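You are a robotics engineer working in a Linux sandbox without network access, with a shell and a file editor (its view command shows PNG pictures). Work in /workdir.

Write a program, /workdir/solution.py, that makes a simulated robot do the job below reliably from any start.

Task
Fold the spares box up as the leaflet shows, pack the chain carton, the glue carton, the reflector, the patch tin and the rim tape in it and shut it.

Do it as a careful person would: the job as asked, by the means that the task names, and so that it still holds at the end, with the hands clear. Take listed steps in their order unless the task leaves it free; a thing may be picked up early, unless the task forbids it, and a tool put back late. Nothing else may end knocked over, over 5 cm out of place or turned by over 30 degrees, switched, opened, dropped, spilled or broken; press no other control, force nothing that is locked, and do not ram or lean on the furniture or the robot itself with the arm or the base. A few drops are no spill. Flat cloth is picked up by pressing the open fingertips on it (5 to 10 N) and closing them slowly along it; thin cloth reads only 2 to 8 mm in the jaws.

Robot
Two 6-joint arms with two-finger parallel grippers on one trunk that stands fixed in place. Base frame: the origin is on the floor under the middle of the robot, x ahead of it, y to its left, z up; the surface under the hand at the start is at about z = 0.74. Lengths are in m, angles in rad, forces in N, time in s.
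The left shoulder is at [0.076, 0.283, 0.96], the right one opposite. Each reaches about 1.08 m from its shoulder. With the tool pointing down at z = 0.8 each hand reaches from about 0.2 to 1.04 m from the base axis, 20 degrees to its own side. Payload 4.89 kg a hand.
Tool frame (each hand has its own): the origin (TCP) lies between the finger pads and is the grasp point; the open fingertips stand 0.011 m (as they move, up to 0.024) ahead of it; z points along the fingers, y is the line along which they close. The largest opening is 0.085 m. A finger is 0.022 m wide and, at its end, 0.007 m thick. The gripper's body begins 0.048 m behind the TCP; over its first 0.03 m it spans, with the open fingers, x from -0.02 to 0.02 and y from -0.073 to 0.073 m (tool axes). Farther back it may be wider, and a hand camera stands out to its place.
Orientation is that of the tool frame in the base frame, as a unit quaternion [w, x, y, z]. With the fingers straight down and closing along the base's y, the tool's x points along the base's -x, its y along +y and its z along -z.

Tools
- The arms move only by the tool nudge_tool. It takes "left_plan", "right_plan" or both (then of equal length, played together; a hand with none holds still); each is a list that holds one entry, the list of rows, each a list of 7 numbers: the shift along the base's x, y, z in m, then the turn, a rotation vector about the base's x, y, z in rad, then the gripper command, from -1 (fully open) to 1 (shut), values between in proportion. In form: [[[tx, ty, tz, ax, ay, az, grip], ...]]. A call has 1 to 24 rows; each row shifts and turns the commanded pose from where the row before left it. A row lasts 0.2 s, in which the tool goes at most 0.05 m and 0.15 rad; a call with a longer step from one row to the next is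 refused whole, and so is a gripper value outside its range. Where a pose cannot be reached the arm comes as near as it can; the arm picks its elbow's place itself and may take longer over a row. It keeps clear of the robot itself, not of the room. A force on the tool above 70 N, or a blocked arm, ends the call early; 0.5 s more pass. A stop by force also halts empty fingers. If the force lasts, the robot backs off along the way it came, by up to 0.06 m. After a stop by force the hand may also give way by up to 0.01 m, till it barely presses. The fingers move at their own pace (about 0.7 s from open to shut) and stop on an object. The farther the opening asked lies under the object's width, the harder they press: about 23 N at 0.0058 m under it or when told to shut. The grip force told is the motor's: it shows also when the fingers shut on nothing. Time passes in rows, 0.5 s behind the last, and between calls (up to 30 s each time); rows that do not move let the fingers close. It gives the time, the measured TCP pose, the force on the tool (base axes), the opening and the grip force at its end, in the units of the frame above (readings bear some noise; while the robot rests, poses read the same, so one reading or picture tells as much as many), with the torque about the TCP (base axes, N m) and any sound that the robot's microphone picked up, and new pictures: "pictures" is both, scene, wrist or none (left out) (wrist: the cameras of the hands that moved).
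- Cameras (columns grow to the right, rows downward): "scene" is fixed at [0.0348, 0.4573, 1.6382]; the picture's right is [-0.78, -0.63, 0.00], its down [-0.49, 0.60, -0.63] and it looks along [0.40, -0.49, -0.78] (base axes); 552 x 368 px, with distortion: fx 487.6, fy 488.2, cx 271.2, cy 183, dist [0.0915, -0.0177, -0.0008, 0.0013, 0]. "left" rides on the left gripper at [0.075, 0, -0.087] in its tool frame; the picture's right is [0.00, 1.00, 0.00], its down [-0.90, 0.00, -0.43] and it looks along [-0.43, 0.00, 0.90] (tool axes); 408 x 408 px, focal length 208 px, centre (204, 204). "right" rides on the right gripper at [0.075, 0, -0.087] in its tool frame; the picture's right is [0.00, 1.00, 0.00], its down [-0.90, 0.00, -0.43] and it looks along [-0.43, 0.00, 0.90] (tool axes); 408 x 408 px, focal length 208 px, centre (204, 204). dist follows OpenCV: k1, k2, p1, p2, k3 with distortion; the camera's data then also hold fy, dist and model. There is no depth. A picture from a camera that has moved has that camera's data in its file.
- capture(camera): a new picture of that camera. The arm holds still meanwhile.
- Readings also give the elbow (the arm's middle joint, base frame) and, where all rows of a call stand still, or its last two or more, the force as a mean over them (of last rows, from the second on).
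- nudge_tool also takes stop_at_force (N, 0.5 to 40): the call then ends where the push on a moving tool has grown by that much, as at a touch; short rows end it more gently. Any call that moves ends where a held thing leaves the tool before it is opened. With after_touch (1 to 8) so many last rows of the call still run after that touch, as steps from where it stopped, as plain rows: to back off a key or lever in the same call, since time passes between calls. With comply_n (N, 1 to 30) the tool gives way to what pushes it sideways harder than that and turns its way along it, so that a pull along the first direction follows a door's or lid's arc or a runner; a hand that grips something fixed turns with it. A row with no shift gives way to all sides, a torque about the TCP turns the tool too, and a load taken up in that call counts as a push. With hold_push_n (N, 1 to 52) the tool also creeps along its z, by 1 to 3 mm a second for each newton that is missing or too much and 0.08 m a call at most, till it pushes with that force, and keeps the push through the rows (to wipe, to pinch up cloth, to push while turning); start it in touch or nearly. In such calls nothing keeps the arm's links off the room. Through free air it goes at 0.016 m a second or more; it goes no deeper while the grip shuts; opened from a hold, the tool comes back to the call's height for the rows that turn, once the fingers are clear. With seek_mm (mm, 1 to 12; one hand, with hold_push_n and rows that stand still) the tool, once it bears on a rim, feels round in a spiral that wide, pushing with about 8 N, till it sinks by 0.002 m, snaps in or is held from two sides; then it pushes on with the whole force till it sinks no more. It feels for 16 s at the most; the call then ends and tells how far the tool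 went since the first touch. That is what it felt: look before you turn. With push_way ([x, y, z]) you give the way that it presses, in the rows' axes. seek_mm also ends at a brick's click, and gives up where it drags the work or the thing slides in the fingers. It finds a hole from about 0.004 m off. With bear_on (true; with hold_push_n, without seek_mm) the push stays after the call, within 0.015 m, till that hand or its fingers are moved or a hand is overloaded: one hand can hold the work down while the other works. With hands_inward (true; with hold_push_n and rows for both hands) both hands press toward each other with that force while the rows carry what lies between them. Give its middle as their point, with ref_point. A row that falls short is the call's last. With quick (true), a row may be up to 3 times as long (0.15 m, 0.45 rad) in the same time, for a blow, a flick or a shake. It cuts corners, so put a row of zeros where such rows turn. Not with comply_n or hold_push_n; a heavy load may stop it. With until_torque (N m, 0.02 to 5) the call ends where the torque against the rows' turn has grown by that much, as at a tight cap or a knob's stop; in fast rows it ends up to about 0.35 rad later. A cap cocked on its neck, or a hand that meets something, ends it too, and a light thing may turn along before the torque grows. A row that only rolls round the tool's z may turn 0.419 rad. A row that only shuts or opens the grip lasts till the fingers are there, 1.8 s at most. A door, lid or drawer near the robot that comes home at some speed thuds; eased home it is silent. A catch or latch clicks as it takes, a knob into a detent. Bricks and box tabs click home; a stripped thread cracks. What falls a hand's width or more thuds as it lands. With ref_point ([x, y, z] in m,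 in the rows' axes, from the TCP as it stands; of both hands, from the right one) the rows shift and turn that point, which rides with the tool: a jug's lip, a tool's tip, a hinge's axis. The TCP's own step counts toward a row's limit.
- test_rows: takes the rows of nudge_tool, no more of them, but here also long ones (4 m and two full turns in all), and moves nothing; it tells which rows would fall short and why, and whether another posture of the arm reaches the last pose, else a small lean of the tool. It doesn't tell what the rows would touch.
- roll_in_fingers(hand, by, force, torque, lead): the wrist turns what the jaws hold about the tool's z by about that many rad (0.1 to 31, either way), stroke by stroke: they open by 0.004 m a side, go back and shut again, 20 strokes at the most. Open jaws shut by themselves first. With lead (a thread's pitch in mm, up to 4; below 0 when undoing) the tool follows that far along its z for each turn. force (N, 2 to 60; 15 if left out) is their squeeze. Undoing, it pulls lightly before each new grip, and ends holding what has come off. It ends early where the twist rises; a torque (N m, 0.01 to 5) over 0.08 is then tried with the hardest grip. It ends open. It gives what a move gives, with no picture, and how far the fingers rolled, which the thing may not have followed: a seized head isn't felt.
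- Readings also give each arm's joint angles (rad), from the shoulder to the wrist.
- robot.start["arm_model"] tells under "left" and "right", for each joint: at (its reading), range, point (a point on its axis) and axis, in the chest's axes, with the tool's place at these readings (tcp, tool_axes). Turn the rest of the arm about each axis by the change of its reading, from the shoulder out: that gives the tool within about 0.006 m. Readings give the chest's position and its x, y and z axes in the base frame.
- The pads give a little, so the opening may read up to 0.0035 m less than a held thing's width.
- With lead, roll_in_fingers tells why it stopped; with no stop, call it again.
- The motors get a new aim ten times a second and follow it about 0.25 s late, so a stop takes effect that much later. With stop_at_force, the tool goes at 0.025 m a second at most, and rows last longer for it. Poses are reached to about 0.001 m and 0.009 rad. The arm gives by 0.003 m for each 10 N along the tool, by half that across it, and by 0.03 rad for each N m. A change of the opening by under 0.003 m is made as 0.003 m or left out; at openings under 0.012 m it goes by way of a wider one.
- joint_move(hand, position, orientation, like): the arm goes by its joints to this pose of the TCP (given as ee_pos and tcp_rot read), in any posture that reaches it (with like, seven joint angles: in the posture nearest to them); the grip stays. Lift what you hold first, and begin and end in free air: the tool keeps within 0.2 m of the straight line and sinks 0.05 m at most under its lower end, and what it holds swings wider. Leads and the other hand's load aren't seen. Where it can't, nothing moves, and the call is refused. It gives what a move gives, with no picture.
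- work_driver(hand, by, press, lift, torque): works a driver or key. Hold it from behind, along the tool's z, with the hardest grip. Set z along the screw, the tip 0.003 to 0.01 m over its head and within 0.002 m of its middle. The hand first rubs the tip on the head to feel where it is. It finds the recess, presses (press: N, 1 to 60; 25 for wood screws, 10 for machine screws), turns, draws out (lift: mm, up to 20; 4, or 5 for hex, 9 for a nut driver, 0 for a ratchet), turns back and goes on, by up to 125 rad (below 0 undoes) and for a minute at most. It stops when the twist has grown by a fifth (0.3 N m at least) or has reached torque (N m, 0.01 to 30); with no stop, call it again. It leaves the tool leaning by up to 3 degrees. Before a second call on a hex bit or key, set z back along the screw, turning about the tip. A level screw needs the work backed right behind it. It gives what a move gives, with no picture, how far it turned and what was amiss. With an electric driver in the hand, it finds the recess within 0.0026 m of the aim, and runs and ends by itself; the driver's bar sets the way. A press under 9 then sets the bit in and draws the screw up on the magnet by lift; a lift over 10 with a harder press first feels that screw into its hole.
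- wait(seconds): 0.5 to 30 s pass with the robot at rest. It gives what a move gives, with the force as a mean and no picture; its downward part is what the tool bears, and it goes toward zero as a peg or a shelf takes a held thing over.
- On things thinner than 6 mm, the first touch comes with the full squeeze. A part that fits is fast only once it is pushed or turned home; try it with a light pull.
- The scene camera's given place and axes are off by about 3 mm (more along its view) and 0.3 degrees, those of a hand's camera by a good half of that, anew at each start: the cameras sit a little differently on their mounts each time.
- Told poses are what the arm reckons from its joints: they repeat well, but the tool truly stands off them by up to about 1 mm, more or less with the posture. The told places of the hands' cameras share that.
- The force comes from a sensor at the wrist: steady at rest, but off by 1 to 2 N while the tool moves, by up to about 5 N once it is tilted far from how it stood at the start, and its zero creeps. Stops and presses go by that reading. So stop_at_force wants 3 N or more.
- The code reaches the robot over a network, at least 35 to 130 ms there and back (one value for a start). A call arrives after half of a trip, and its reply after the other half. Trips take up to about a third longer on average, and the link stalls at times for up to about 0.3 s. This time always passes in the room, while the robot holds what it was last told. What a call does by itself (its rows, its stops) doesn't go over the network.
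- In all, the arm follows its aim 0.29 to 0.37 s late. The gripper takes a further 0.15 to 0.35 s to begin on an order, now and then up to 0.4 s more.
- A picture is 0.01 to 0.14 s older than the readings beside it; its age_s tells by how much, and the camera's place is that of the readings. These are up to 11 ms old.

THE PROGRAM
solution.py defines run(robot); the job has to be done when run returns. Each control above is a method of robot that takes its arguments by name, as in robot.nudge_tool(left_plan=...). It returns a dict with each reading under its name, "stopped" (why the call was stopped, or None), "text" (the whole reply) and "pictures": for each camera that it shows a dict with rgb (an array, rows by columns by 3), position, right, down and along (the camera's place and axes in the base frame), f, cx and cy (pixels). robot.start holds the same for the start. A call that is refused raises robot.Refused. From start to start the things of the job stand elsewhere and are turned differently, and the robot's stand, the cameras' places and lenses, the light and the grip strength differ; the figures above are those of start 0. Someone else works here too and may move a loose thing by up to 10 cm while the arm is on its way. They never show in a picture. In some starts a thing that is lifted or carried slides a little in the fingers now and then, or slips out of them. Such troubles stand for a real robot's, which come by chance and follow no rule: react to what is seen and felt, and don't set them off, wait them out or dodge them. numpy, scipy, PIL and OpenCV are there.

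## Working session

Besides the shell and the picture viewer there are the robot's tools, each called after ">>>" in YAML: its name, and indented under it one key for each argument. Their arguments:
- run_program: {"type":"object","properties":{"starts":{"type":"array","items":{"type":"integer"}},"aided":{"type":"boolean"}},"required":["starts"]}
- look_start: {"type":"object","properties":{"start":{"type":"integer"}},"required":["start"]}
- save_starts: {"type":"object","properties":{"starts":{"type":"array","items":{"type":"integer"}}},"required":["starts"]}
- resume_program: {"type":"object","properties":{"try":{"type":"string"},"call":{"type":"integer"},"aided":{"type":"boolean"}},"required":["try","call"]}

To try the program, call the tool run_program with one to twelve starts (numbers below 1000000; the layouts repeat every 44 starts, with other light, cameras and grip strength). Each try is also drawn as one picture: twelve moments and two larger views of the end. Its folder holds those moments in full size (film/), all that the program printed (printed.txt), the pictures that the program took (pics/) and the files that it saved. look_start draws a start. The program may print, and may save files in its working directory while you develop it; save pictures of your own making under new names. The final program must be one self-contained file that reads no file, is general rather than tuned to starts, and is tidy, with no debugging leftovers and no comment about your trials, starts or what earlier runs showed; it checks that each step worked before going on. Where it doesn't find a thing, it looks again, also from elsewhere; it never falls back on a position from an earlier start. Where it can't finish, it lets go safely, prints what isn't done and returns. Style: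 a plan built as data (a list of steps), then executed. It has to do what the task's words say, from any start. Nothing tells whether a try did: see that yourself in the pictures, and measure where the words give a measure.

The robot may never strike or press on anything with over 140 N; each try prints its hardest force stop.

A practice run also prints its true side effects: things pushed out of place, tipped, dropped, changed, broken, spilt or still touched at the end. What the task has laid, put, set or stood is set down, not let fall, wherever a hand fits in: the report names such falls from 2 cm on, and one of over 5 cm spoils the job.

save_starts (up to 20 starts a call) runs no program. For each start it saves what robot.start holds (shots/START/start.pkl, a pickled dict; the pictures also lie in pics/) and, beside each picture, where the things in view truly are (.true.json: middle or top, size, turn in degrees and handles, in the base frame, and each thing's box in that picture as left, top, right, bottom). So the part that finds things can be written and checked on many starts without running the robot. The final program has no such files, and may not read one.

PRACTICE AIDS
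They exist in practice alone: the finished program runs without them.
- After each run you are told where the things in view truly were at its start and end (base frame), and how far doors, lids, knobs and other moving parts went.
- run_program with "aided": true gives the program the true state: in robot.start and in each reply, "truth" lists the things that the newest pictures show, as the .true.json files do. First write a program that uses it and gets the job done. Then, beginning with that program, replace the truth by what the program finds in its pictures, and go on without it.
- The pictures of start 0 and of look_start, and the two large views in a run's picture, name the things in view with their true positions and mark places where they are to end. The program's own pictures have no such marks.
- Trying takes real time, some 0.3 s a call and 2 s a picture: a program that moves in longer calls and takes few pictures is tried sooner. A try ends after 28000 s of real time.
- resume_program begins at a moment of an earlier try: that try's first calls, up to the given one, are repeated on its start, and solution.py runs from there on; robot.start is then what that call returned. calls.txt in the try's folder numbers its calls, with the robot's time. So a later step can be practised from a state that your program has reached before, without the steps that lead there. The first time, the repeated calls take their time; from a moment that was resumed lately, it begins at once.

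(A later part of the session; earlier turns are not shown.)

```bash
cd /workdir; cat src/a_base.py src/b_arm.py
```

```text
"""Folds the spares box as its leaflet shows, packs the five spares and shuts it.

Work is laid out in the box's own frame, in mm and degrees: the origin lies on the table
under the middle of the floor, +X points to the side nearest the robot, +Y to the lid.
Card springs back, so every crease is bent well past the angle at which it has to rest.
"""
from collections import namedtuple
from functools import lru_cache
from itertools import product

import cv2
import numpy as np
from scipy.spatial.distance import cdist
from scipy.spatial.transform import Rotation

TABLE = 0.74
X, Y, Z = np.eye(3)

# The blank: where its creases lie and how wide its panels are.
CARD = 3.0
SIDE, EAR, FRONT, KNEE, BACK, WING = 101.4, 88.3, -91.5, -148.0, 91.6, 96.8
WALL, WALL_TOP, LID = 53.1, 6.7, 173.2

# Half the width of a fingertip.
FINGER = 11.0

# A pose of a hand: its fingertips, the way they point, the side of its camera, its opening.
Spot = namedtuple('Spot', 'tip along camera gap', defaults=[0])


class Failed(Exception):
    """A step did not work."""


def unit(v):
    return v / np.linalg.norm(v, axis=-1, keepdims=True)


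def cos_sin(degrees):
    return np.cos(np.radians(degrees)), np.sin(np.radians(degrees))


def dot(a, b):
    return (a * b).sum(-1, keepdims=True)


def turn(vector):
    """The rotation matrix of a rotation vector in rad."""
    return Rotation.from_rotvec(vector).as_matrix()


def heading(degrees):
    return np.array([*cos_sin(degrees), 0])


def span(first, last, step):
    """Evenly spaced values from first to last, at most step apart."""
    return np.linspace(first, last, int(np.ceil(abs(last - first) / step)) + 1)


def upright(x, y, z, camera, gap=0):
    return Spot(np.array([x, y, z], float), -Z, camera, gap)


def raised(spot, z):
    return spot._replace(tip=np.array([spot.tip[0], spot.tip[1], z]))


class Frame:
    """A frame on the table top: x and y in m and yaw in rad in the base frame, mm inside."""

    def __init__(self, x, y, yaw):
        self.place = np.array([x, y, yaw], float)
        self.origin = np.array([x, y, TABLE])
        self.axes = turn(yaw * Z)

    def to_base(self, points):
        return self.origin + np.asarray(points, float) @ self.axes.T / 1000

    def to_local(self, points):
        return (np.asarray(points, float) - self.origin) @ self.axes * 1000

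    def shifted(self, x, y, degrees=0.0):
        return Frame(*self.to_base([x, y, 0])[:2], self.place[2] + np.radians(degrees))

    def toward(self, other, share):
        return Frame(*(self.place + (other.place - self.place) * share))

    def distance(self, other):
        """About how far, in mm, a point of the box lies apart in the two frames."""
        points = 100 * np.array([X, -X, Y, -Y])
        return 1000 * np.linalg.norm(self.to_base(points) - other.to_base(points), axis=1).max()


# ---------------------------------------------------------------- arms

def tip_length(gap):
    """How far, in m, the fingertips stand ahead of the TCP at an opening in mm."""
    return np.interp(gap, [0, 9, 21, 42, 64, 85], [23.7, 24.6, 25.0, 23.4, 19.3, 12.8]) / 1000


def poses_for(spots, box):
    """The TCP positions and tool axes, in the base frame, for spots in the box's frame."""
    tip, along, camera, gap = (np.array(column, float) for column in zip(*spots))
    along = unit(along)
    camera = unit(camera - along * dot(camera, along))
    tool = box.axes @ np.stack([camera, np.cross(along, camera), along], -1)
    return box.to_base(tip) - tool[:, :, 2] * tip_length(gap)[:, None], tool


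def beads(first, last, radius, count):
    """Spheres (x, y, z, radius) along a line, or along each of many lines."""
    centres = np.linspace(first, last, count, axis=-2)
    return np.concatenate([centres, np.full_like(centres[..., :1], radius)], -1)


@lru_cache
def gripper_spheres(gap):
    """The gripper and its camera as spheres in the tool frame, in m."""
    half, tip = gap / 2000, tip_length(gap)
    parts = [beads([0, 0, -0.085], [0, 0, -0.142], 0.043, 3),
             beads([-0.042, 0, -0.095], [-0.042, 0, -0.13], 0.024, 2),
             [[0.08, 0, -0.1, 0.028], [0.05, 0, -0.115, 0.015]]]
    for side in (-1, 1):
        parts += [beads([0, side * (half + 0.001), tip - 0.006],
                        [0, side * (half + 0.004), tip - 0.034], 0.011, 3),
                  beads([0, side * (half + 0.017), tip - 0.048],
                        [0, side * (0.052 + half / 4), -0.068 - half / 3], 0.018, 4)]
    return np.vstack(parts)


def grippers(tcp, tool, gaps):
    spheres = np.array([gripper_spheres(gap) for gap in np.broadcast_to(gaps, len(tcp))])
    spheres[..., :3] = spheres[..., :3] @ tool.transpose(0, 2, 1) + tcp[:, None]
    return spheres


def clearance(these, those):
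    """The least distance in mm from each of many sets of spheres to all of the others."""
    those = those.reshape(-1, 4)
    apart = cdist(these.reshape(-1, 4)[:, :3], those[:, :3]) - those[:, 3]
    return 1000 * (apart.min(1).reshape(these.shape[:-1]) - these[..., 3]).min(-1)


class Arm:
    """One arm's reach and rough shape, with the elbow up, for many poses at once."""

    def __init__(self, model, chest):
        point, axis = np.array(model['point']), np.array(model['axis'])
        self.base = point[0] + chest
        self.side = np.sign(-self.base[1])
        self.upper, self.fore = (np.linalg.norm(np.cross(point[j] - point[i], axis[1]))
                                 for i, j in ((1, 3), (3, 4)))
        self.shoulder, self.offset = np.abs((point[[1, 5]] - point[0]) @ axis[1])
        self.wrist, self.tool = np.abs(axis[5:] @ (model['tcp'] - point[5]))

    def layout(self, tcp, along):
        """The wrist's middle, the arm's plane as two level ways, and the wrist's forward way."""
        middle = tcp - self.tool * along
        x, y, _ = (middle - self.base).T
        pan = np.arctan2(y, x) - self.side * np.arcsin(np.minimum(1, self.offset / np.hypot(x, y)))
        out = np.stack([np.cos(pan), np.sin(pan), 0 * pan], -1)
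        across = np.cross(Z, out)
        return middle, out, self.side * across, unit(np.cross(along, across))

    def roll(self, tcp, tool):
        camera, along = tool[:, :, 0], tool[:, :, 2]
        back = -self.layout(tcp, along)[3]
        return np.arctan2(dot(np.cross(back, camera), along), dot(back, camera))

    def rolled(self, tcp, along, roll):
        back = -self.layout(tcp, along)[3]
        camera = np.cos(roll) * back + np.sin(roll) * np.cross(along, back)
        return np.stack([camera, np.cross(along, camera), along], -1)

    def shape(self, tcp, tool, gaps):
        """The arm as spheres at each pose, and by about how many mm each is within reach."""
        along = tool[:, :, 2]
        middle, out, inward, forward = self.layout(tcp, along)
        knuckle = middle - self.wrist * forward
        r, h = dot(knuckle - self.base, out), dot(knuckle - self.base, Z)
        reach = np.hypot(r, h)
        rise = np.arctan2(h, r) + np.arccos(np.clip(
            (reach ** 2 + self.upper ** 2 - self.fore ** 2) / (2 * reach * self.upper), -1, 1))
        base = self.base + 0 * tcp
        elbow = base + self.upper * (np.cos(rise) * out + np.sin(rise) * Z)
        wrist, shoulder = knuckle - self.offset * inward, self.shoulder * inward
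        spheres = np.concatenate([
            beads(base - 0.15 * Z, base, 0.065, 3), beads(base, base + shoulder, 0.065, 3),
            beads(base + shoulder, elbow + shoulder, 0.058, 8),
            beads(elbow + shoulder, elbow, 0.06, 3), beads(elbow, wrist, 0.043, 9),
            beads(wrist - 0.015 * inward, knuckle, 0.043, 4),
            beads(knuckle - 0.02 * forward, middle, 0.043, 4),
            beads(middle - 0.02 * along, middle + 0.1 * along, 0.043, 4),
            grippers(tcp, tool, gaps)], 1)
        ease = np.c_[1000 * (self.upper + self.fore - 0.008 - reach), 1000 * (r - 0.06),
                     1000 * (reach - 0.13), 150 * (2.98 - np.abs(self.roll(tcp, tool)))]
        return spheres, ease.min(1)


class Room:
    """What stands round the box: the robot's slab, the leaflet and the board of spares."""

    def __init__(self):
        self.leaflet = self.board = None

    def clearance(self, spheres):
        """The least distance in mm from each set of spheres to these things."""
        centre, radius = spheres[..., :3], 1000 * spheres[..., 3]
        apart = 1000 * np.hypot(np.maximum(centre[..., 0] - 0.162, 0),
                                np.maximum(centre[..., 2] - 0.8, 0))
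        if self.leaflet:
            u, v, z = np.moveaxis(self.leaflet.to_local(centre), -1, 0)
            apart = np.minimum(apart, np.max(
                [np.abs(u) - 215, 0.36 * z - 0.93 * v, z - 268, v - 200], 0))
        if self.board:
            u, v, z = np.moveaxis(self.board.to_local(centre), -1, 0)
            apart = np.minimum(apart, np.max([np.abs(u) - 80, np.abs(v) - 145, z - 33], 0))
        return (apart - radius).min(-1)


class Hand:
    """Moves one hand through spots of the box's frame."""
    APART = 12

    def __init__(self, rig, name):
        self.rig, self.name, self.other = rig, name, None
        self.arm = Arm(rig.reading['arm_model'][name], np.array(rig.reading['chest position']))
        self.gap = min(85, round(self.opening()))
        self.aim = self.pose()
        self.mount = np.zeros(6)
        self.pin = self.unloaded = None

    def read(self, what):
        return np.array(self.rig.reading[f'{self.name}_{what}'], float)

    def pose(self):
        w, x, y, z = self.read('tcp_rot')
        return self.read('ee_pos'), Rotation.from_quat([x, y, z, w]).as_matrix()

    def opening(self):
        return 1000 * float(self.read('finger_gap'))

    def force(self):
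        return self.read('wrist_force') @ self.rig.box.axes

    def tip(self):
        tcp, tool = self.pose()
        return self.rig.box.to_local(tcp + tool[:, 2] * tip_length(self.gap))

    def spheres(self):
        tcp, tool = self.pose()
        return self.arm.shape(tcp[None], tool[None], self.gap)[0]

    def fits(self, spots, box):
        """The arm's spheres at these spots, and its mm to spare in reach and in the room."""
        spheres, ease = self.arm.shape(*poses_for(spots, box), [spot.gap for spot in spots])
        return spheres, np.minimum(ease, self.rig.room.clearance(spheres[:, 3:]) - 3)

    def play(self, rows, **options):
        plan = [[[*map(float, row), 1 - 2 * self.gap / 85] for row in rows]]
        return self.rig.call('nudge_tool', **{f'{self.name}_plan': plan}, **options)

    def follow(self, tcps, tools, step=40, guard=None):
        """Go through poses, step mm a row. With a guard in N, say whether a touch ended it."""
        rows = []
        for tcp, tool in zip(tcps, tools):
            shift, twist = tcp - self.aim[0], Rotation.from_matrix(tool @ self.aim[1].T).as_rotvec()
            count = int(max(1000 * np.linalg.norm(shift) / step, np.linalg.norm(twist) / 0.14)) + 1
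            rows += [np.r_[shift, twist] / count] * count
            self.aim = tcp, tool
        options = {'stop_at_force': guard} if guard else {}
        for first in range(0, len(rows), 24):
            reply = self.play(rows[first:first + 24], **options)
            if reply['stopped'] or 'out of reach' in reply['text']:
                self.aim = self.pose()
                if guard and reply['stopped']:
                    return True
                raise Failed(f'the {self.name} hand was stopped: {reply["stopped"] or "reach"}')
        return False

    def move(self, *spots, step=40, guard=None):
        self.gap = spots[-1].gap
        return self.follow(*poses_for(spots, self.rig.box), step, guard)

    def grip(self, gap):
        """Set the opening where the hand stands and return the opening that it reads."""
        self.gap = gap
        self.play(np.zeros((1, 6)))
        self.rig.wait(0.5)
        return self.opening()

    def rise(self, height=None):
        """Go straight up until the fingertips are over the box, or at least that high."""
        self.aim, self.pin = self.pose(), None
        tcp, tool = self.aim
        rise = ((height or self.rig.headroom) - self.tip()[2]) / 1000
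        if rise > 0.002:
            self.follow(tcp + np.minimum(rise, [0.004, 0.01, rise])[:, None] * Z, [tool] * 3)

    def cross(self, tcp, tool):
        """Go to a pose on a way that is clear of the other arm and the room."""
        first, facing = self.pose()
        ends = np.array([first, tcp])
        rolls = self.arm.roll(ends, np.array([facing, tool]))
        count = int(max(np.ptp(rolls) / 0.12, np.linalg.norm(tcp - first) / 0.035)) + 6
        t = np.linspace(0, 1, count)[:, None]
        along = unit(facing[:, 2] * (1 - t) + tool[:, 2] * t)
        line = first + (tcp - first) * t + abs(tcp[2] - first[2]) * t * (1 - t) * Z
        aside = -self.arm.side * Y
        for x, y, z in sorted(product((0, 0.08, -0.08, 0.16), (0, 0.08, 0.16, 0.28), (0, 0.1, 0.2)),
                              key=np.linalg.norm):
            tcps = line + (x * X + y * aside + z * Z) * np.sin(np.pi * t)
            tools = self.arm.rolled(tcps, along, rolls[0] * (1 - t) + rolls[1] * t)
            spheres, ease = self.arm.shape(tcps, tools, self.gap)
            spare = np.min([ease, self.rig.room.clearance(spheres[:, 3:]) - 10,
                            clearance(spheres, self.other.spheres()) - self.APART - 6], 0)
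            if spare.min() > min(0, spare[0], spare[-1]) - 2:
                self.follow(tcps[1:], tools[1:])
                self.aim = self.pose()
                return
        raise Failed(f'the {self.name} hand finds no free way')

    def travel(self, spot, height=None):
        """Go up, across and down to a spot in free air."""
        height = height or self.rig.headroom
        self.rise(height)
        self.gap = spot.gap
        tcps, tools = poses_for([raised(spot, max(height, spot.tip[2]))], self.rig.box)
        self.cross(tcps[0], tools[0])
        self.move(spot)
        self.aim = self.pose()

    def park(self):
        """Go out of the other arm's way."""
        home = np.array([0.33, -0.58 if self.name == 'right' else 0.42, 1.09])
        if np.linalg.norm(self.pose()[0] - home) > 0.01:
            self.rise()
            self.cross(home, turn(np.pi * Y))

    def touch(self, spot, guard=4, step=1):
        """Feel down to a spot; return the fingertips' height at a touch, else None."""
        return self.tip()[2] if self.move(spot, step=step, guard=guard) else None

    def bear(self, push=0 * Z):
        """Press down and stay so, pushing sideways by as many N as asked."""
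        excess = (self.force() - self.unloaded + push) * [1, 1, 0]
        self.play([np.r_[self.rig.box.axes @ excess / 3200, 0, 0, 0]] + [np.zeros(6)] * 4,
                  hold_push_n=35, bear_on=True, push_way=[0, 0, -1])
        self.aim = self.pose()


class Rig:
    """The robot with its newest readings, and what is known about the box and the room."""

    def __init__(self, robot):
        self.robot, self.reading, self.clicks = robot, robot.start, 0
        self.box = self.first_box = Frame(0.45, -0.1, np.pi)
        self.room, self.folds, self.headroom = Room(), {}, 110
        self.hands = self.left, self.right = Hand(self, 'left'), Hand(self, 'right')
        self.left.other, self.right.other = self.right, self.left

    def call(self, control, **arguments):
        try:
            reply = getattr(self.robot, control)(**arguments)
        except self.robot.Refused as refusal:
            raise Failed(f'{control} was refused: {refusal}') from refusal
        if 'left_ee_pos' in reply:
            self.reading = reply
        self.clicks += sum(line.count('click') for line in reply['text'].splitlines()
                           if line.startswith('heard'))
        return reply

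    def wait(self, seconds):
        self.call('wait', seconds=seconds)

    def park(self):
        """Park both hands; if one is hemmed in by the other, the other goes first."""
        for hand in sorted(self.hands, key=lambda hand: hand.pin is not None):
            hand.rise()
        try:
            self.left.park()
        finally:
            self.right.park()
        self.left.park()
```

```bash
cd /workdir; cat src/c_model.py src/c_eyes0.py src/d_fold.py
```

```text
# ---------------------------------------------------------------- the blank's shape

def both_halves(*points):
    """A panel's outline from the points of one half, as (along its crease, out from it)."""
    return [*points, *((-u, v) for u, v in reversed(points))]


def panels(folds):
    """Each panel's name and outline in the box's frame, with the creases at these angles."""
    found = {}

    def add(name, origin, along, out, up, outline):
        c, s = cos_sin(folds.get(name, 0))
        out, up = c * out + s * up, c * up - s * out
        found[name] = Panel(origin + np.array(outline) @ [along, out], up)
        return origin, out, up

    middle = CARD / 2 * Z
    add('floor', middle + FRONT * Y, X, Y, Z, both_halves((SIDE, 0), (SIDE, BACK - FRONT)))
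    for side, sx in (('near', X), ('far', -X)):
        origin, out, up = add(f'{side} side', middle + SIDE * sx, Y, sx, Z,
                              both_halves((EAR, 0), (EAR, 53.5)))
        for end, sy in (('back', Y), ('front', -Y)):
            add(f'{side} {end} ear', origin + EAR * sy, out, sy, up,
                [(3.6, 0), (52, 0), (52, 48), (42, 58.6), (3.6, 58.6)])
    origin, out, up = add('front wall', middle + FRONT * Y, X, -Y, Z,
                          both_halves((103, 0), (103, WALL)))
    origin, out, up = add('wall top', origin + WALL * out, X, out, up,
                          both_halves((99, 0), (99, WALL_TOP)))
    add('inner wall', origin + WALL_TOP * out, X, out, up,
        both_halves((99, 0), (96, 52), (73, 52), (73, 55), (39, 55), (39, 52)))
    origin, out, up = add('back wall', middle + BACK * Y, X, Y, Z,
                          both_halves((102, 0), (102, WALL)))
    origin, out, up = add('lid', origin + WALL * out, X, out, up, both_halves((98, 0), (98, LID)))
    add('flap', origin + LID * out, X, out, up, both_halves((92, 0), (80.5, 44.8)))
    for side, sx in (('near', X), ('far', -X)):
        add(f'{side} wing', origin + WING * sx, out, sx, up,
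            [(6, 0), (10.3, 15), (23.3, 28), (40.3, 38), (55.3, 46), (148.3, 46), (166.3, 0)])
    return found


Panel = namedtuple('Panel', 'corners normal')


def footprint(folds):
    """Points along the edges of all panels."""
    return np.vstack([np.linspace(panel.corners, np.roll(panel.corners, 1, 0), 4).reshape(-1, 3)
                      for panel in panels(folds).values()])


def go_looking(rig, hand, target):
    """Bring a hand's camera over a point of the box's frame, clear of the other arm."""
    home = unit(rig.box.to_local(hand.arm.base) * [1, 1, 0] - target * [1, 1, 0])
    spots = [Spot(target + offset * heading(way) + 250 * Z, -Z, camera, 85)
             for offset in (40, 100, 170, 250) for way in range(0, 360, 30)
             for camera in (heading(way), home)]
    spheres, spare = hand.fits(spots, rig.box)
    spare = np.minimum(spare, clearance(spheres, hand.other.spheres()) - 45)
    cost = [np.linalg.norm(spot.tip - 250 * Z - target - 60 * spot.camera)
            - 30 * spot.camera @ home for spot in spots] - np.minimum(spare, 60)
    if spare.max() < 0:
        raise Failed(f'the {hand.name} hand cannot get a view')
    hand.travel(spots[np.where(spare > 0, cost, np.inf).argmin()])


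# ---------------------------------------------------------------- aided stand-ins
PIV = {'left side': (-101.4, 0), 'right side': (101.4, 0), 'back wall': (0, 91.5), 'front wall': (0, -91.5)}
def truth_of(rig, *cams):
    T = {}
    for c in cams:
        r = rig.call('capture', camera=c)
        for t in r.get('truth', []) or []: T[t['name'].replace('spares box ', '')] = t
    return T
def frame_from(T):
    b = T['spares box']; c = np.array(b['centre'][:2]); yaw = np.radians(b['yaw']); pv = dict(PIV)
    if all(abs(T.get(n, {'now': 9})['now']) < 3 for n in ('back wall', 'lid')): pv.update({'lid': (0, 144.7), 'lid flap': (0, 317.9), 'left lid wing': (-96.8, 231.4), 'right lid wing': (96.8, 231.4)})
    a = np.array([(0, 0)] + [pv[n] for n in pv if n in T]) / 1000; w = np.array([c] + [T[n]['pivot'][:2] for n in pv if n in T])
    z = (((w - w.mean(0)) @ [1, 1j]) * np.conj((a - a.mean(0)) @ [1, 1j])).sum() + 0.003 * np.exp(1j * yaw); y = np.angle(z) % (2 * np.pi)
    return Frame(*(w.mean(0) - turn(y * Z)[:2, :2] @ a.mean(0)), y)
def look(rig, hand, stay=False):
    if not stay: go_looking(rig, hand, (120 if 'back wall' in rig.folds and 'lid' not in rig.folds else 50) * Y)
    T = truth_of(rig, hand.name); keep(rig, hand, T)
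    if 'spares box' not in T: T.update(truth_of(rig, 'scene', hand.other.name))
    if 'spares box' in T: rig.box = frame_from(T)
    log('  look', hand.name[0], rig.box.place.round(3), angles(T))
    return rig.box
def room_from(rig, T):
    t = T['box leaflet']; a = np.radians(t['yaw']); f = Frame(*t['centre'][:2], a)
    if f.to_local(rig.box.origin)[1] > 0: f = Frame(*t['centre'][:2], a + np.pi)
    rig.room.leaflet = f.shifted(0, -96.5)
    t = T['spares board']; rig.room.board = Frame(*t['centre'][:2], np.radians(t['yaw']))
def survey(rig):
    A = {t['name'].replace('spares box ', ''): t for t in rig.reading['truth']}
    rig.box = rig.first_box = frame_from(A)
    rig.park(); T = truth_of(rig, 'scene'); A.update(T); keep(rig, None, T)
    for hand, targets in ((rig.right, (80 * Y, -130 * X)), (rig.left, (-300 * Y, -50 * Y))):
        for target in targets:
            go_looking(rig, hand, target); T = truth_of(rig, hand.name); A.update(T); keep(rig, hand, T)
        hand.park()
    room_from(rig, A)


# ---------------------------------------------------------------- folding

def edge_points(*corners):
    """Points along a chain of straight card edges, as spheres without size, in mm."""
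    return np.vstack([beads(a, b, 0, 12) for a, b in zip(corners, corners[1:])])


SIDES = np.vstack([edge_points([s * 45, -EAR, 53], [s * SIDE, -EAR, 53], [s * SIDE, EAR, 53],
                               [s * 45, EAR, 53]) for s in (-1, 1)])
TRAY = np.vstack([SIDES, edge_points([-SIDE, -85, 57], [SIDE, -85, 57])])


class Step:
    """One step of the plan, with the ways in which it can be done.

    One hand works while the other, if the step has pins, holds the box down at one of them.
    """
    number, title, pins, card = 0, '', (), SIDES

    def ways(self):
        return [()]

    def spots(self, *way):
        """The spots that the working hand must reach."""
        raise NotImplementedError

    def helper_spots(self, *way):
        """Spots for the other hand, and where the working hand is meanwhile."""
        return None

    def allows(self, pin, *way):
        return True

    def suits(self, rig, hand):
        return True

    def do(self, rig, hand, *way):
        raise NotImplementedError


class Crease(namedtuple('Crease', 'name at out width camera')):
    """A panel, the point of its crease where a finger works, and the way it lies out."""

    def spot(self, out, z):
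        """An upright finger whose inner side is so far out from the crease."""
        return Spot(np.r_[self.at, z] + self.out * (out + FINGER), -Z, self.camera)

    def at_edge(self, angle):
        """The finger's side against the panel's free edge."""
        c, s = cos_sin(angle)
        return self.spot(self.width * c + CARD / 2 * s, max(2, self.width * s - 13))

    def on_face(self, angle, out=-13):
        """The fingertip on the panel's outer face, so far out from its free edge."""
        c, s = cos_sin(angle)
        radius = self.width + out
        return self.spot(radius * c + CARD / 2 * s, radius * s + CARD / 2 * (1 - c))

    def outside(self, z):
        return self.spot(self.width + 6, z)

    def catch(self, hand, force, lift):
        """Press a fingertip on the flat panel's cut edge; return give, height and zero force."""
        hand.travel(self.outside(14))
        table = hand.touch(self.outside(-1.5))
        if table is not None and table > 2:
            return None
        z = (0.2 if table is None else table + 0.1) + lift
        hand.move(self.outside(z))
        hand.rig.wait(0.5)
        zero, give = hand.force(), 0.0
        while give < 16:
            hand.move(self.spot(self.width - give, z), step=2)
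            missing = force - (hand.force() - zero) @ self.out
            if missing < 1.2:
                return give, z, zero
            give += min(missing / 2.8, 3)
        return None

    def start(self, hand, top):
        """Lift the flat panel by the friction at its edge, so that it stays a little raised."""
        for force, lift in ((17, 0), (20, 0), (20, 0.7), (22, -0.3)):
            hand.other.bear(5 * self.out)
            caught = self.catch(hand, force, lift)
            if caught:
                give, z, zero = caught

                def arc(angle, extra=0):
                    c, s = cos_sin(angle)
                    return self.spot((self.width + extra) * c - give, z + (self.width + extra) * s)

                hand.move(*map(arc, np.linspace(1, 0.66 * top, 24)))
                engaged = (hand.force() - zero) @ self.out > 5
                log('   lift', round(give, 1), round(z, 1), (hand.force() - zero).round(0))
                hand.move(*map(arc, np.linspace(0.7 * top, top, 8)))
                if engaged:
                    hand.move(arc(top, 8), arc(top - 15, 12), self.outside(2.5), step=10)
                    return
            look(hand.rig, hand)
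        raise Failed(f'the {self.name} does not come off the table')


class FoldUp(Step):
    """Fold a panel so far over that it springs back to upright."""

    def __init__(self, number, name, points, out, width, top, seconds):
        self.number, self.title, self.name = number, f'fold the {name} up', name
        self.points, self.out, self.width = points, out, width
        self.top, self.seconds = top, seconds
        self.pins = list(product((0, -30, 30), (-45, -20, 0, 20, 45)))
        if points[0][1] > BACK:
            self.pins = list(product((0, -25, 25), (180, 205, 230, 250)))
            self.card = np.vstack([SIDES, edge_points(
                [-WING, 170, 47], [-WING, 318, 47], [WING, 318, 47], [WING, 170, 47])])

    def ways(self):
        return [(Crease(self.name, at, self.out, self.width, sign * self.out),)
                for at in self.points for sign in (1, -1)]

    def spots(self, crease):
        return [crease.outside(0), crease.outside(110), crease.at_edge(60), crease.on_face(120),
                crease.on_face(self.top)]

    def allows(self, pin, crease):
        """The push on the edge must not turn the box about the pin."""
        return abs(np.cross(np.r_[np.subtract(pin, crease.at), 0], self.out)[2]) <= 65

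    def do(self, rig, hand, crease):
        if rig.folds.get(self.name, 0) < 10:
            crease.start(hand, 43)
        else:
            hand.travel(crease.outside(2.5))
        hand.move(*map(crease.at_edge, span(14, 90, 7)), step=5)
        hand.move(*map(crease.on_face, span(95, self.top, 4.5)))
        rig.wait(self.seconds)
        hand.move(*map(crease.on_face, span(self.top, 72, 8)), crease.on_face(70, 0),
                  crease.on_face(70, 25))
        rig.folds[self.name] = 90


class FoldEar(Step):
    """Swing an ear in with a leaning finger, low down so that its side wall stays up."""
    number, pins = 3, list(product((0, -30, 30), (-45, -20, 0, 20, 45)))

    def __init__(self, side, end):
        self.name = f'{side} {end} ear'
        self.title = f'fold the {self.name} in'
        self.corner = np.array([1 if side == 'near' else -1, 1 if end == 'back' else -1, 1])

    def ways(self):
        return [(X,), (-X,)]

    def spot(self, angle, camera, z=9.5):
        normal, along = self.corner * heading(angle), self.corner * heading(angle + 90)
        lean = np.interp(angle, [0, 45, 90, 135, 165], [15, 24, 18, 22, 12])
        tip = self.corner * [SIDE, EAR, z] + 46 * along + 15 * normal
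        return Spot(tip, -Z - np.tan(np.radians(lean)) * normal, camera)

    def spots(self, camera):
        return [self.spot(angle, camera) for angle in (-65, -20, 15, 45, 90, 135, 165)]

    def do(self, rig, hand, camera):
        hand.other.bear()
        hand.travel(self.spot(-65, camera))
        hand.move(*(self.spot(angle, camera) for angle in span(-55, 165, 6)), step=8)
        rig.wait(1.5)
        hand.move(*(self.spot(angle, camera) for angle in span(165, 80, 8)),
                  self.spot(78, camera, 30), self.spot(78, camera, 70), step=10)
        rig.folds[self.name] = 90


class CurlFront(Step):
    """Raise the front wall, with the wall top and the inner wall curled over it."""
    number, title = 4, 'fold the front wall up'
    pins = list(product((0, -30, 30), (0, 20, 45)))
    card = np.vstack([SIDES, edge_points([-SIDE, -40, 55], [SIDE, -40, 55])])

    def ways(self):
        return [(Crease('inner wall', (x, KNEE), -Y, 55, sign * Y),)
                for x in (0, 20, -20) for sign in (-1, 1)]

    @staticmethod
    def on_inner_wall(crease, wall, bend):
        """The fingertip on the inner wall, with the front wall and the roll at these angles."""
        out, z, _ = (WALL * heading(wall) + WALL_TOP * heading(wall + bend / 2)
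                     + 33 * heading(wall + bend) + CARD / 2 * heading(wall + bend - 90))
        return crease.spot(out + KNEE - FRONT, z + CARD / 2)

    def spots(self, crease):
        return [crease.outside(0), crease.outside(110), self.on_inner_wall(crease, 75, 107)]

    def do(self, rig, hand, crease):
        crease.start(hand, 36)
        hand.move(*(crease.spot(out, z) for out, z in (
            (55, 2), (53, 6), (49, 14), (43, 22), (34, 30), (22, 36), (12, 39), (2, 41))), step=3)
        hand.move(*(self.on_inner_wall(crease, wall, 88 + wall / 4) for wall in span(6, 75, 3)),
                  step=4)
        rig.wait(1)
        hand.move(*(self.on_inner_wall(crease, *angles)
                    for angles in ((60, 85), (45, 65), (30, 50), (22, 40))), step=8)
        rig.folds.update({'front wall': 40, 'wall top': 8, 'inner wall': 43})


class LockFront(Step):
    """Pinch the inner wall down over the ears, and press on the wall top till its tabs click."""
    number, title = 5, 'fold the wall top over and the inner wall down'
    pins, card = CurlFront.pins, CurlFront.card

    def ways(self):
        return list(product((1, -1), (Y, -Y)))

    @staticmethod
    def jaws(side, y, z, lean, gap):
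        """Jaws across the wall near one of its ends, the outer finger's tip at y and z."""
        c, s = cos_sin(lean)
        return Spot(np.array([60 * side, y + gap / 2 * c, z + gap / 2 * s]), s * Y - c * Z,
                    side * X, gap)

    def on_wall(self, side, angle, lean, gap):
        c, s = cos_sin(angle)
        return self.jaws(side, FRONT - 45 * c - CARD / 2 * s, 45 * s + CARD / 2 * (1 - c), lean, gap)

    @staticmethod
    def on_top(side, camera, z):
        return Spot(np.array([-70 * side, -85, z]), 0.47 * side * X - Z, camera)

    def spots(self, side, _):
        return [self.jaws(side, -190, 56, 50, 85), self.jaws(side, -152, 24, 50, 85),
                self.on_wall(side, 88, 60, 85), self.on_wall(side, 88, 0, 44)]

    def helper_spots(self, side, camera):
        return ([self.on_top(side, camera, z) for z in (45, 90)],
                [self.jaws(side, -93.5, 22, 0, 25)])

    def do(self, rig, hand, side, camera):
        hand.travel(self.jaws(side, -190, 56, 50, 85), height=140)
        hand.move(self.jaws(side, -152, 24, 50, 85), step=20)
        hand.move(*(self.on_wall(side, angle, 50 + (angle - 35) / 5.3, 85)
                    for angle in span(35, 88, 6)), step=8)
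        for gap in (66, 46):
            hand.move(self.on_wall(side, 88, 60, gap), step=4)
        hand.move(*(self.on_wall(side, 88, lean, 44) for lean in span(50, 0, 10)))
        for gap, z in ((33, 36), (23, 27), (13, 22)):
            hand.move(self.jaws(side, -93.5, z, 0, gap), step=4)
        hand.move(self.jaws(side, -90.9, 21, 0, 5))
        rig.wait(0.5)
        note(rig, f'pinch {hand.opening():.1f}', hand, hand.other)
        if not 6 < hand.opening() < 13:
            raise Failed('the inner wall is not folded down')
        hand.other.travel(self.on_top(side, camera, 72), height=90)
        rig.clicks = 0
        for depth, gap in ((46, 13), (44, 20), (43, 25)):
            hand.other.move(self.on_top(side, camera, depth), step=2)
            hand.grip(gap)
            note(rig, f'press {depth}', hand.other, hand)
            if rig.clicks >= 2:
                break
            hand.grip(5)
        hand.grip(25)
        hand.other.rise()
        hand.rise()
        if rig.clicks < 2:
            raise Failed('the tabs did not click into their slots')
        rig.folds.update({'front wall': 90, 'wall top': 86, 'inner wall': 93})


class RaiseBack(Step):
    """Swing the back wall upright by the lid's end, and let it sink as far as it will."""
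    number, title = 7, 'fold the back wall up'
    pins = list(product((0, -30, 30), (-20, 0, 20)))
    card = np.vstack([TRAY, edge_points([-SIDE, 70, 110], [SIDE, 70, 110], [SIDE, 55, 170],
                                        [-SIDE, 55, 170], [-SIDE, 35, 260], [SIDE, 35, 260])])

    def ways(self):
        return [(Crease('flap', (x, BACK + WALL + LID), Y, 44.8, sign * Y),)
                for x in (0, -25) for sign in (1, -1)]

    @staticmethod
    def spot(crease, angle, radius=264):
        c, s = cos_sin(angle)
        return crease.spot(radius * c - WALL - LID, radius * s - 11.5)

    def spots(self, crease):
        return [crease.outside(0)] + [self.spot(crease, angle) for angle in (25, 50, 75, 101)]

    def do(self, rig, hand, crease):
        crease.start(hand, 43)
        hand.move(*map(crease.at_edge, span(14, 35, 5)), step=4)
        hand.move(*(self.spot(crease, angle) for angle in span(6, 101, 2.5)), step=12)
        rig.wait(2)
        note(rig, 'back up', hand, hand.other)
        hand.move(*(self.spot(crease, angle) for angle in span(101, 20, 3)),
                  self.spot(crease, 18, 280), step=15)
        rig.folds.update({'back wall': 15, 'flap': 28})
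        rig.headroom = 160


class ShutLid(Step):
    """Swing the lid over with one hand while the other steers the flap in behind the front."""
    number, title = 9, 'shut the lid'

    def ways(self):
        return [(-40, 45, X), (40, -45, X), (-40, 45, -X), (40, -45, -X)]

    @staticmethod
    def on_lid(x, wall, lid):
        """A leaning finger on the lid's outer face, at these angles of the two creases."""
        y, z, _ = (WALL * heading(wall) + 150 * heading(wall + lid)
                   + CARD / 2 * heading(wall + lid - 90))
        c, s = cos_sin(np.interp(wall + lid, [20, 60, 90, 180], [55, 45, 35, 15]))
        return Spot(np.array([x, BACK + y + FINGER * c, CARD / 2 + z - FINGER * s]),
                    -s * Y - c * Z, Y)

    def behind(self, x, y):
        return self.on_lid(x, 17, 0)._replace(tip=np.array([x, y, 24.0]))

    @staticmethod
    def at_flap(x, y, camera):
        return Spot(np.array([x, y, 72.0]), 1.4 * Y - Z, camera)

    def spots(self, x, *_):
        return [self.behind(x, 350), raised(self.behind(x, 350), 160)] + [
            self.on_lid(x, *angles) for angles in ((17, 0), (55, 5), (90, 8), (90, 50), (90, 90))]

    def helper_spots(self, x, guide, camera):
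        return ([self.at_flap(guide, y, camera) for y in (-125, -80)],
                [self.on_lid(x, 90, lid) for lid in (73, 80)])

    def do(self, rig, hand, x, guide, camera):
        hand.other.travel(self.at_flap(guide, -125, camera))
        look(rig, hand)
        hand.travel(self.behind(x, 350))
        hand.move(self.behind(x, 310), self.on_lid(x, 17, 0), step=8)
        note(rig, 'under', hand, hand.other)
        hand.move(*(self.on_lid(x, 0.92 * angle, 0.08 * angle) for angle in span(20, 97, 4)),
                  *(self.on_lid(x, 90, lid) for lid in span(10, 73, 4)), step=12)
        note(rig, 'lid73', hand, hand.other)
        hand.other.move(self.at_flap(guide, -100, camera))
        hand.other.move(self.at_flap(guide, -80, camera), step=4)
        note(rig, 'guided', hand, hand.other)
        hand.move(self.on_lid(x, 90, 80), step=3)
        note(rig, 'lid80', hand, hand.other)
        hand.other.move(self.at_flap(guide, -125, camera))
        hand.move(self.on_lid(x, 90, 88), step=3)
        hand.move(self.on_lid(x, 90, 94), step=1, guard=10)
        note(rig, 'lid92', hand, hand.other)
        rig.wait(1)
        rig.folds.update({'back wall': 90, 'lid': 90})
        rig.park()
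        look(rig, hand)
```

```bash
cd /workdir; cat src/e_pack0.py src/f_plan.py src/z_dev.py; cat fake.py; cat vis.py
```

```text
Spare = namedtuple('Spare', 'name size place camera')
SPARES = [Spare('glue carton', (86, 26, 20), (-43, 7), X), Spare('reflector', (64, 36, 18), (-42, -42), -Y),
          Spare('rim tape', (50, 50, 17), (-38, 52), -Y), Spare('chain carton', (90, 46, 22), (40, -28), -Y),
          Spare('patch tin', (52, 52, 19), (38, 51), -Y)]
class Pack(Step):
    def __init__(self, spare): self.spare, self.title, self.number = spare, f'pack the {spare.name}', 7.5 + SPARES.index(spare) / 100
    def ways(self): return [(self.spare.camera,), (-self.spare.camera,)]
    def spots(self, camera): return [upright(*self.spare.place, z, camera, self.spare.size[1]) for z in (7, 160)]
    def suits(self, rig, hand):
        spots = [upright(x, y, 60, unit(rig.room.board.to_local(hand.arm.base) * [1, 1, 0])) for x in (-50, 50) for y in (-110, 110)]
        return hand.arm.shape(*poses_for(spots, rig.room.board), 0)[1].min() > 0
    def do(self, rig, hand, camera):
        spare = self.spare; w = spare.size[1]
        go_looking(rig, hand, rig.box.to_local(rig.room.board.origin)); T = truth_of(rig, hand.name); keep(rig, hand, T)
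        t = T[spare.name]; c = rig.box.to_local(t['centre']); x = heading(t['yaw']) @ rig.box.axes
        if x @ (rig.box.to_local(hand.arm.base) - c) < 0: x = -x
        hand.travel(upright(c[0], c[1], 90, x, w + 18)); T = truth_of(rig, hand.name); keep(rig, hand, T)
        c = rig.box.to_local(T[spare.name]['centre'])
        hand.move(upright(c[0], c[1], 14, x, w + 18)); g = hand.grip(w - 7)
        hand.travel(upright(*spare.place, 110, camera, w - 7), height=110); T = truth_of(rig, hand.name); keep(rig, hand, T)
        if 'spares box' in T: rig.box = frame_from(T)
        hand.move(upright(*spare.place, 16, camera, w - 7)); z = hand.touch(upright(*spare.place, 3, camera, w - 7), step=2)
        log('  set', spare.name, round(g, 1), round(hand.opening(), 1), z and round(z, 1))
        hand.grip(w + 7); hand.rise(110)


# ---------------------------------------------------------------- who does what, and where

Setup = namedtuple('Setup', 'spare hand way pin')


@lru_cache
def pin_spots(step):
    """The leaning fingers that can hold the box for a step without touching its card."""
    spots = [Spot(np.array([x, y, 9.0]), -0.8 * heading(lean) - Z, -heading(lean))
             for (x, y), lean in product(step.pins, range(0, 360, 30))]
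    box = Frame(0, 0, 0)
    card = np.c_[box.to_base(step.card[:, :3]), step.card[:, 3]]
    free = clearance(grippers(*poses_for(spots, box), 0), card) > 4
    return [spot for spot, is_free in zip(spots, free) if is_free]


def setups(rig, step, box, pins=None):
    """The ways to do a step with the box in that place, each with its mm to spare."""
    for hand in (rig.right, rig.left):
        candidates = pin_spots(step) if step.pins and pins is None else (pins or {}).get(hand.other)
        holder = None
        for way in step.ways() if step.suits(rig, hand) else ():
            arm, spare = hand.fits(step.spots(*way), box)
            spare = spare.min()
            if spare > 0 and step.helper_spots(*way):
                spots, meanwhile = step.helper_spots(*way)
                helper, room = hand.other.fits(spots, box)
                apart = clearance(helper, hand.fits(meanwhile, box)[0]) - Hand.APART
                spare = min(spare, room.min(), apart.min())
            if spare > 0 and not step.pins:
                yield Setup(spare, hand, way, None)
            elif spare > 0 and candidates:
                spheres, room = holder = holder or hand.other.fits(candidates, box)
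                usable = [i for i, pin in enumerate(candidates)
                          if room[i] > 0 and step.allows(pin.tip[:2], *way)]
                if usable:
                    room = np.minimum(room[usable], clearance(spheres[usable], arm) - Hand.APART)
                    if room.max() > 0:
                        yield Setup(min(spare, room.max()), hand, way,
                                    candidates[usable[room.argmax()]])


def best_setup(rig, step):
    """The roomiest way to do a step now; a hand that already holds the box stays if it can."""
    held = {hand: [hand.pin] for hand in rig.hands if hand.pin is not None and step.pins and any(
        np.allclose(np.r_[hand.pin.tip, hand.pin.along], np.r_[pin.tip, pin.along])
        for pin in pin_spots(step))}
    options = [setup for setup in setups(rig, step, rig.box, held) if setup.spare > 4]
    return max(options or setups(rig, step, rig.box), key=lambda setup: min(setup.spare, 25),
               default=None)


def hold(rig, hand, pin):
    """Pin the box to the table; the other hand looks on in case the box has moved."""
    rig.park()
    for _ in range(3):
        hand.travel(raised(pin, rig.headroom))
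        seen = rig.box
        if look(rig, hand.other).distance(seen) > 8:
            return False
        hand.move(raised(pin, 75))
        height = hand.touch(raised(pin, 0), guard=5, step=3)
        if height is not None and height < 16:
            rig.wait(0.5)
            hand.pin, hand.unloaded = pin, hand.force()
            hand.bear()
            hand.bear()
            return look(rig, hand.other, stay=True).distance(seen) < 8
    raise Failed('the box cannot be held down')


def side_grips(rig):
    """Grips on the top of a side wall that stands."""
    return [upright(sign * (SIDE + 1.5), 0, 32, camera, 30)
            for name, sign in (('near side', 1), ('far side', -1)) for camera in (Y, -Y)
            if rig.folds.get(name, 0) > 80]


def choose_place(rig, steps):
    """A place near by where as many as may be of the next steps can be done, and a grip."""
    moves = sorted(product(span(-90, 75, 15), span(-175, 125, 25), span(-40, 40, 8)),
                   key=lambda move: np.hypot(move[0], 0.6 * move[1]) + 1.5 * abs(move[2]))
    outline = footprint(rig.folds)
    back = rig.room.leaflet.axes[:, 1]
    order, best = list(steps), (0, None)

    def room_at(box):
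        return rig.room.clearance(np.c_[box.to_base(outline), np.zeros(len(outline))])

    def possible(step, box):
        return any(setup.spare > 5 for setup in setups(rig, step, box))

    for move in moves:
        box = rig.box.shifted(*move)
        inward = 1000 * (box.to_base([[0, 0, 0], [0, 230, 0]]) - rig.first_box.origin) @ back
        if inward[0] < -45 or inward[1] < -85 or room_at(box) < 6 or min(
                room_at(rig.box.toward(box, t)) for t in (0.3, 0.6)) < min(4, room_at(rig.box)):
            continue
        lacking = next((step for step in order if not possible(step, box)), None)
        if lacking:
            order.sort(key=lambda step: step is not lacking)
            if steps.index(lacking) <= best[0]:
                continue
        count = next((i for i, step in enumerate(steps) if lacking and not possible(step, box)),
                     len(steps))
        grips = [(min(hand.fits([grip, raised(grip, 110)], place)[1].min()
                      for place in (rig.box, box)), hand, grip)
                 for hand in rig.hands for grip in side_grips(rig)]
        spare, hand, grip = max(grips, key=lambda option: option[0], default=(0, None, None))
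        if count > best[0] and spare > 0:
            best = count, (box, hand, grip)
            if not lacking:
                break
    if not best[1]:
        raise Failed('there is no room for the hands at the box')
    return best[1]


def slide(rig, box, hand, grip):
    """Take the box by a side wall and slide it to a new place."""
    rig.park()
    seen = rig.box
    if look(rig, hand).distance(seen) > 8:
        return
    hand.travel(raised(grip, 70))
    if not hand.move(grip, step=5, guard=6) and 1.5 < hand.grip(0) < 6:
        poses = [poses_for([grip._replace(gap=0)], rig.box.toward(box, t))
                 for t in np.linspace(0, 1, 12)]
        hand.follow(*map(np.concatenate, zip(*poses)), step=8)
        rig.box = box
    hand.grip(30)
    look(rig, hand)


def prepare(rig, todo):
    """Get the box and the holding hand ready for the next step; return it and its setup."""
    for _ in range(8):
        for step in todo:
            setup = step.number == todo[0].number and best_setup(rig, step)
            if setup:
                break
        else:
            stage = [step for step in todo if (step.number < 7) == (todo[0].number < 7)]
            slide(rig, *choose_place(rig, stage))
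            continue
        holder = setup.hand.other
        if setup.pin is None:
            holder.park()
            return step, setup
        if setup.pin is holder.pin or hold(rig, holder, setup.pin):
            return step, setup
    raise Failed('the box does not stay where it is needed')


# ---------------------------------------------------------------- the job

PLAN = [
    FoldUp(2, 'near side', [(SIDE, y) for y in (0, 35, -35)], X, 53.5, top=155, seconds=8),
    FoldUp(2, 'far side', [(-SIDE, y) for y in (0, 35, -35)], -X, 53.5, top=155, seconds=8),
    FoldEar('far', 'back'),
    FoldEar('far', 'front'),
    FoldEar('near', 'back'),
    FoldEar('near', 'front'),
    CurlFront(),
    LockFront(),
    RaiseBack(),
    *map(Pack, SPARES),
    FoldUp(8, 'far wing', [(-WING, y) for y in (250, 215, 280)], -X, 46, top=160, seconds=4),
    FoldUp(8, 'near wing', [(WING, y) for y in (250, 215, 280)], X, 46, top=160, seconds=4),
    FoldUp(8, 'flap', [(x, BACK + WALL + LID) for x in (0, -35, 35)], Y, 44.8, top=165, seconds=4),
    ShutLid(),
]


def run(robot):
    rig, todo = Rig(robot), list(PLAN)
    try:
        survey(rig)
        while todo:
            step, setup = prepare(rig, todo)
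            step.do(rig, setup.hand, *setup.way)
            todo.remove(step)
    except Failed as failure:
        print(f'Stopped: {failure}. Not done:', '; '.join(step.title for step in todo))
        return
    print('The box is folded, packed and shut.')


# ================================================================ dev overlay
import pickle, traceback
_LOG = open('log.txt', 'w'); _KEPT = []
np.set_printoptions(precision=4, suppress=True, linewidth=200)
def log(*a): _LOG.write(' '.join(str(x) for x in a) + '\n'); _LOG.flush()
_seen = {}
def angles(T):
    out = []
    for n, t in T.items():
        if 'now' in t:
            k = ''.join(w[0] for w in n.split())
            if abs(t['now'] - _seen.get(k, 0)) > 1.5: out.append(f"{k}={t['now']:.0f}"); _seen[k] = t['now']
    return ' '.join(out)
def keep(rig, hand, T):
    name = hand.name if hand else 'scene'; pic = _last['pictures'][name]
    _KEPT.append(dict(step=_step[0], hand=name, pic=pic, T=T, folds=dict(rig.folds), reading={k: v for k, v in rig.reading.items() if k not in ('pictures', 'truth')}))
def note(rig, tag, *hands):
    T = truth_of(rig, *[h.name for h in hands]); log('  ', tag, 'F', hands[0].force().round(0), angles(T))
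_last = {}; _step = ['']; _calls = [0]
_call = Rig.call
def _logged(self, control, **a):
    r = _call(self, control, **a); _calls[0] += 1
    if control == 'capture': _last.update(r)
    for l in r['text'].splitlines():
        if l.startswith('heard') or 'out of reach' in l: log('   !', l[:200])
    if r['stopped'] and 'stop_at_force' not in a: log('   ! stop', r['stopped'][:150])
    return r
Rig.call = _logged
_slide = slide
def slide(rig, box, hand, grip):
    log('  slide', hand.name[0], rig.box.to_local(box.origin).round(0)[:2], round(np.degrees(box.place[2] - rig.box.place[2]))); _slide(rig, box, hand, grip)
def brief(setup):
    p = setup.pin
    return f'{setup.hand.name[0]} sp{setup.spare:.0f}' + (f' pin{p.tip[:2].astype(int)}/{np.degrees(np.arctan2(-p.along[1], -p.along[0])):.0f}' if p else '')
def run(robot):
    if 'arm_model' not in robot.start: robot.start['arm_model'] = MODEL
    rig = Rig(robot); todo = list(PLAN)
    try:
        if 'resume' in globals(): todo = resume(rig)
        else: survey(rig)
        while todo and todo[0].number <= globals().get('LAST', 99):
            _step[0] = todo[0].title; c0 = _calls[0]
            step, setup = prepare(rig, todo); _step[0] = step.title
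            log('>', step.title.replace('fold the ', ''), brief(setup), 'calls', c0, _calls[0])
            step.do(rig, setup.hand, *setup.way); todo.remove(step)
            if not isinstance(step, Pack): note(rig, 'done', setup.hand)
        log('FINISHED', 't', round(rig.reading['time']), 'calls', _calls[0], ' '.join(f'{k}={v:.0f}' for k, v in _seen.items()))
    except Failed as e: log('FAILED', e)
    except Exception: log(traceback.format_exc()[-700:])
    pickle.dump(_KEPT, open('kept.pkl', 'wb'))
"""kinematic dry run of solution.py over layouts, checked with the iterative model"""
import sys, os, time, numpy as np
os.chdir('/workdir/tmp'); sys.path.insert(0,'/workdir')
from vis import start, truth
import kin
from scipy.spatial.transform import Rotation as Rot
GUESS={15:{'spares board':([0.58,0.30],0)},30:{'spares board':([0.55,0.38],0)},18:{'box leaflet':([0.86,-0.12],-90)},40:{'box leaflet':([0.86,-0.2],-90)},19:{'box leaflet':([0.99,0.07],-46)},35:{'box leaflet':([1.0,0.09],-46)}}
def dry(i):
    G={}; exec(open('/workdir/solution.py').read(),G); L=[]; G['log']=lambda *a:L.append(' '.join(map(str,a))) if 'slide' in a[0] or VERB else None
    S=start(i); T=truth(i); worst=[999,999]
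    for n,(c,y) in GUESS.get(i,{}).items(): T.setdefault(n,dict(name=n,centre=c,yaw=y))
    for sp in G['SPARES']: T.setdefault(sp.name,dict(T['spares board'],name=sp.name))
    class R:
        Refused=KeyError
        def __init__(s):
            s.start=dict(S); s.start['truth']=list(T.values()); s.r={k:v for k,v in S.items() if k!='pictures'}
            s.A={h:kin.Arm(S,h) for h in('left','right')}
            s.q={h:s.A[h].q0.copy() for h in s.A}; s.P={h:s.A[h].fk(s.q[h]) for h in s.A}; s.g={h:85 for h in s.A}; s.n=0; s.put()
            s.start.update(s.r)
        def put(s):
            for h in s.A:
                p,M=s.P[h]; x,y,z,w=Rot.from_matrix(M).as_quat(); s.r[h+'_ee_pos']=p; s.r[h+'_tcp_rot']=[w,x,y,z]; s.r[h+'_finger_gap']=s.g[h]/1000
            s.r['text']=''; s.r['stopped']=None; return dict(s.r)
        def wait(s,**k): return s.put()
        def capture(s,**k): return s.put()
        def nudge_tool(s,left_plan=None,right_plan=None,**k):
            h,o=('left','right') if left_plan else ('right','left'); s.n+=1
            oth=s.A[o].spheres(s.q[o],s.g[o]/1000); rows=(left_plan or right_plan)[0]
            for j,row in enumerate(rows):
                p,M=s.P[h]; s.P[h]=(p+row[:3],Rot.from_rotvec(row[3:6]).as_matrix()@M); s.g[h]=(1-row[6])*42.5
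                if j%3 and j<len(rows)-1: continue
                q=s.A[h].ik(*s.P[h],s.q[h])
                if q is None: raise G['Failed'](f'{h} IK q={s.q[h].round(2)}')
                s.q[h]=q; sp=s.A[h].spheres(q,s.g[h]/1000); c=1000*kin.clear(sp,oth); d=rig.room.clearance(np.vstack(sp[1:]))
                if c<worst[0]: worst[0]=c; where[0]=G['_step'][0]
                if d<worst[1]: worst[1]=d; where[1]=G['_step'][0]
            return s.put()
    where=['','']
    def look(rig,hand,stay=False):
        if not stay: G['go_looking'](rig,hand,(120 if 'back wall' in rig.folds and 'lid' not in rig.folds else 50)*G['Y'])
        return rig.box
    def touch(s,spot,guard=4,step=1):
        z=8.6 if guard==5 else 0 if spot.tip[2]<0 else 7; s.move(G['raised'](spot,z)); return z
    def catch(c,hand,force,lift):
        hand.travel(c.outside(0)); hand.move(c.spot(c.width-5,0)); return 3,0,-20*c.out
    H=G['Hand']; grip0=H.grip
    def grip(s,gap): grip0(s,gap); s.rig.clicks=2; return max(gap,3)
    G['look']=look; H.touch=touch; H.force=lambda s:np.zeros(3); G['Crease'].catch=catch; G['note']=G['keep']=lambda *a:None; H.grip=grip; H.bear=lambda *a:None
    G['truth_of']=lambda *a:{k:v for k,v in T.items() if not k.startswith('spares box')}
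    H.opening=lambda s:max(9,1000*float(s.read('finger_gap')))
    r=R(); rig=G['Rig'](r); todo=list(G['PLAN']); t0=time.time(); roles=''; tight=99
    try:
        G['survey'](rig)
        while todo:
            G['_step'][0]='pre '+todo[0].title; k=len(L); step,setup=G['prepare'](rig,todo); G['_step'][0]=step.title; roles+='|'*(len(L)>k)+setup.hand.name[0]; tight=min(tight,setup.spare)
            if VERB: L.append(step.title+' '+G['brief'](setup))
            step.do(rig,setup.hand,*setup.way); todo.remove(step)
    except G['Failed'] as e: L.append(f"FAIL {G['_step'][0]}: {e}")
    return f"{i} {roles} n{r.n} {time.time()-t0:.0f}s sp{tight:.0f} arm {worst[0]:.0f}{'@'+where[0] if worst[0]<8 else ''} room {worst[1]:.0f}{'@'+where[1] if worst[1]<2 else ''} "+('\n' if VERB else ';').join(L).replace('  slide ','').replace('.]',']').replace('. ',' ')
VERB='-v' in sys.argv
if __name__=='__main__':
    from multiprocessing import Pool
    ids=[int(a) for a in sys.argv[1:] if a!='-v'] or range(44)
    with Pool(os.cpu_count()) as p:
        for l in p.imap(dry,ids): print(l,flush=True)
import numpy as np, cv2, pickle, json
def project(cam,P):
    P=np.asarray(P,float); d=P-np.array(cam['position'])
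    x=d@np.array(cam['right']); y=d@np.array(cam['down']); z=d@np.array(cam['along'])
    zz=np.where(z>1e-3,z,np.nan); x=x/zz; y=y/zz
    if cam.get('dist') is not None:
        k1,k2,p1,p2,k3=cam['dist']; r2=x*x+y*y; r2=np.where(r2>1.2,np.nan,r2); g=1+r2*(k1+r2*(k2+r2*k3))
        x,y=x*g+2*p1*x*y+p2*(r2+2*x*x),y*g+p1*(r2+2*y*y)+2*p2*x*y
    return np.stack([cam['cx']+cam['f']*x,cam['cy']+cam.get('fy',cam['f'])*y],-1)
def ortho(cam,origin,ex,ey,nx,ny):
    i,j=np.meshgrid(np.arange(nx),np.arange(ny))
    P=np.array(origin)+i[...,None]*np.array(ex)+j[...,None]*np.array(ey)
    uv=np.nan_to_num(project(cam,P)-0.5,nan=-10).astype(np.float32)
    return cv2.remap(np.asarray(cam['rgb']),uv[...,0],uv[...,1],cv2.INTER_LINEAR)
def start(i): return pickle.load(open(f'/workdir/shots/{i}/start.pkl','rb'))
def truth(i):
    T={}
    for c in ['scene','left','right']:
        for t in json.load(open(f'/workdir/shots/{i}/pics/000_{c}.true.json'))['things']: T[t['name']]=t
    return T
def loadpic(f):
    from PIL import Image
    c=json.load(open(f.replace('.png','.json'))); c['rgb']=np.array(Image.open(f).convert('RGB')); return c
```

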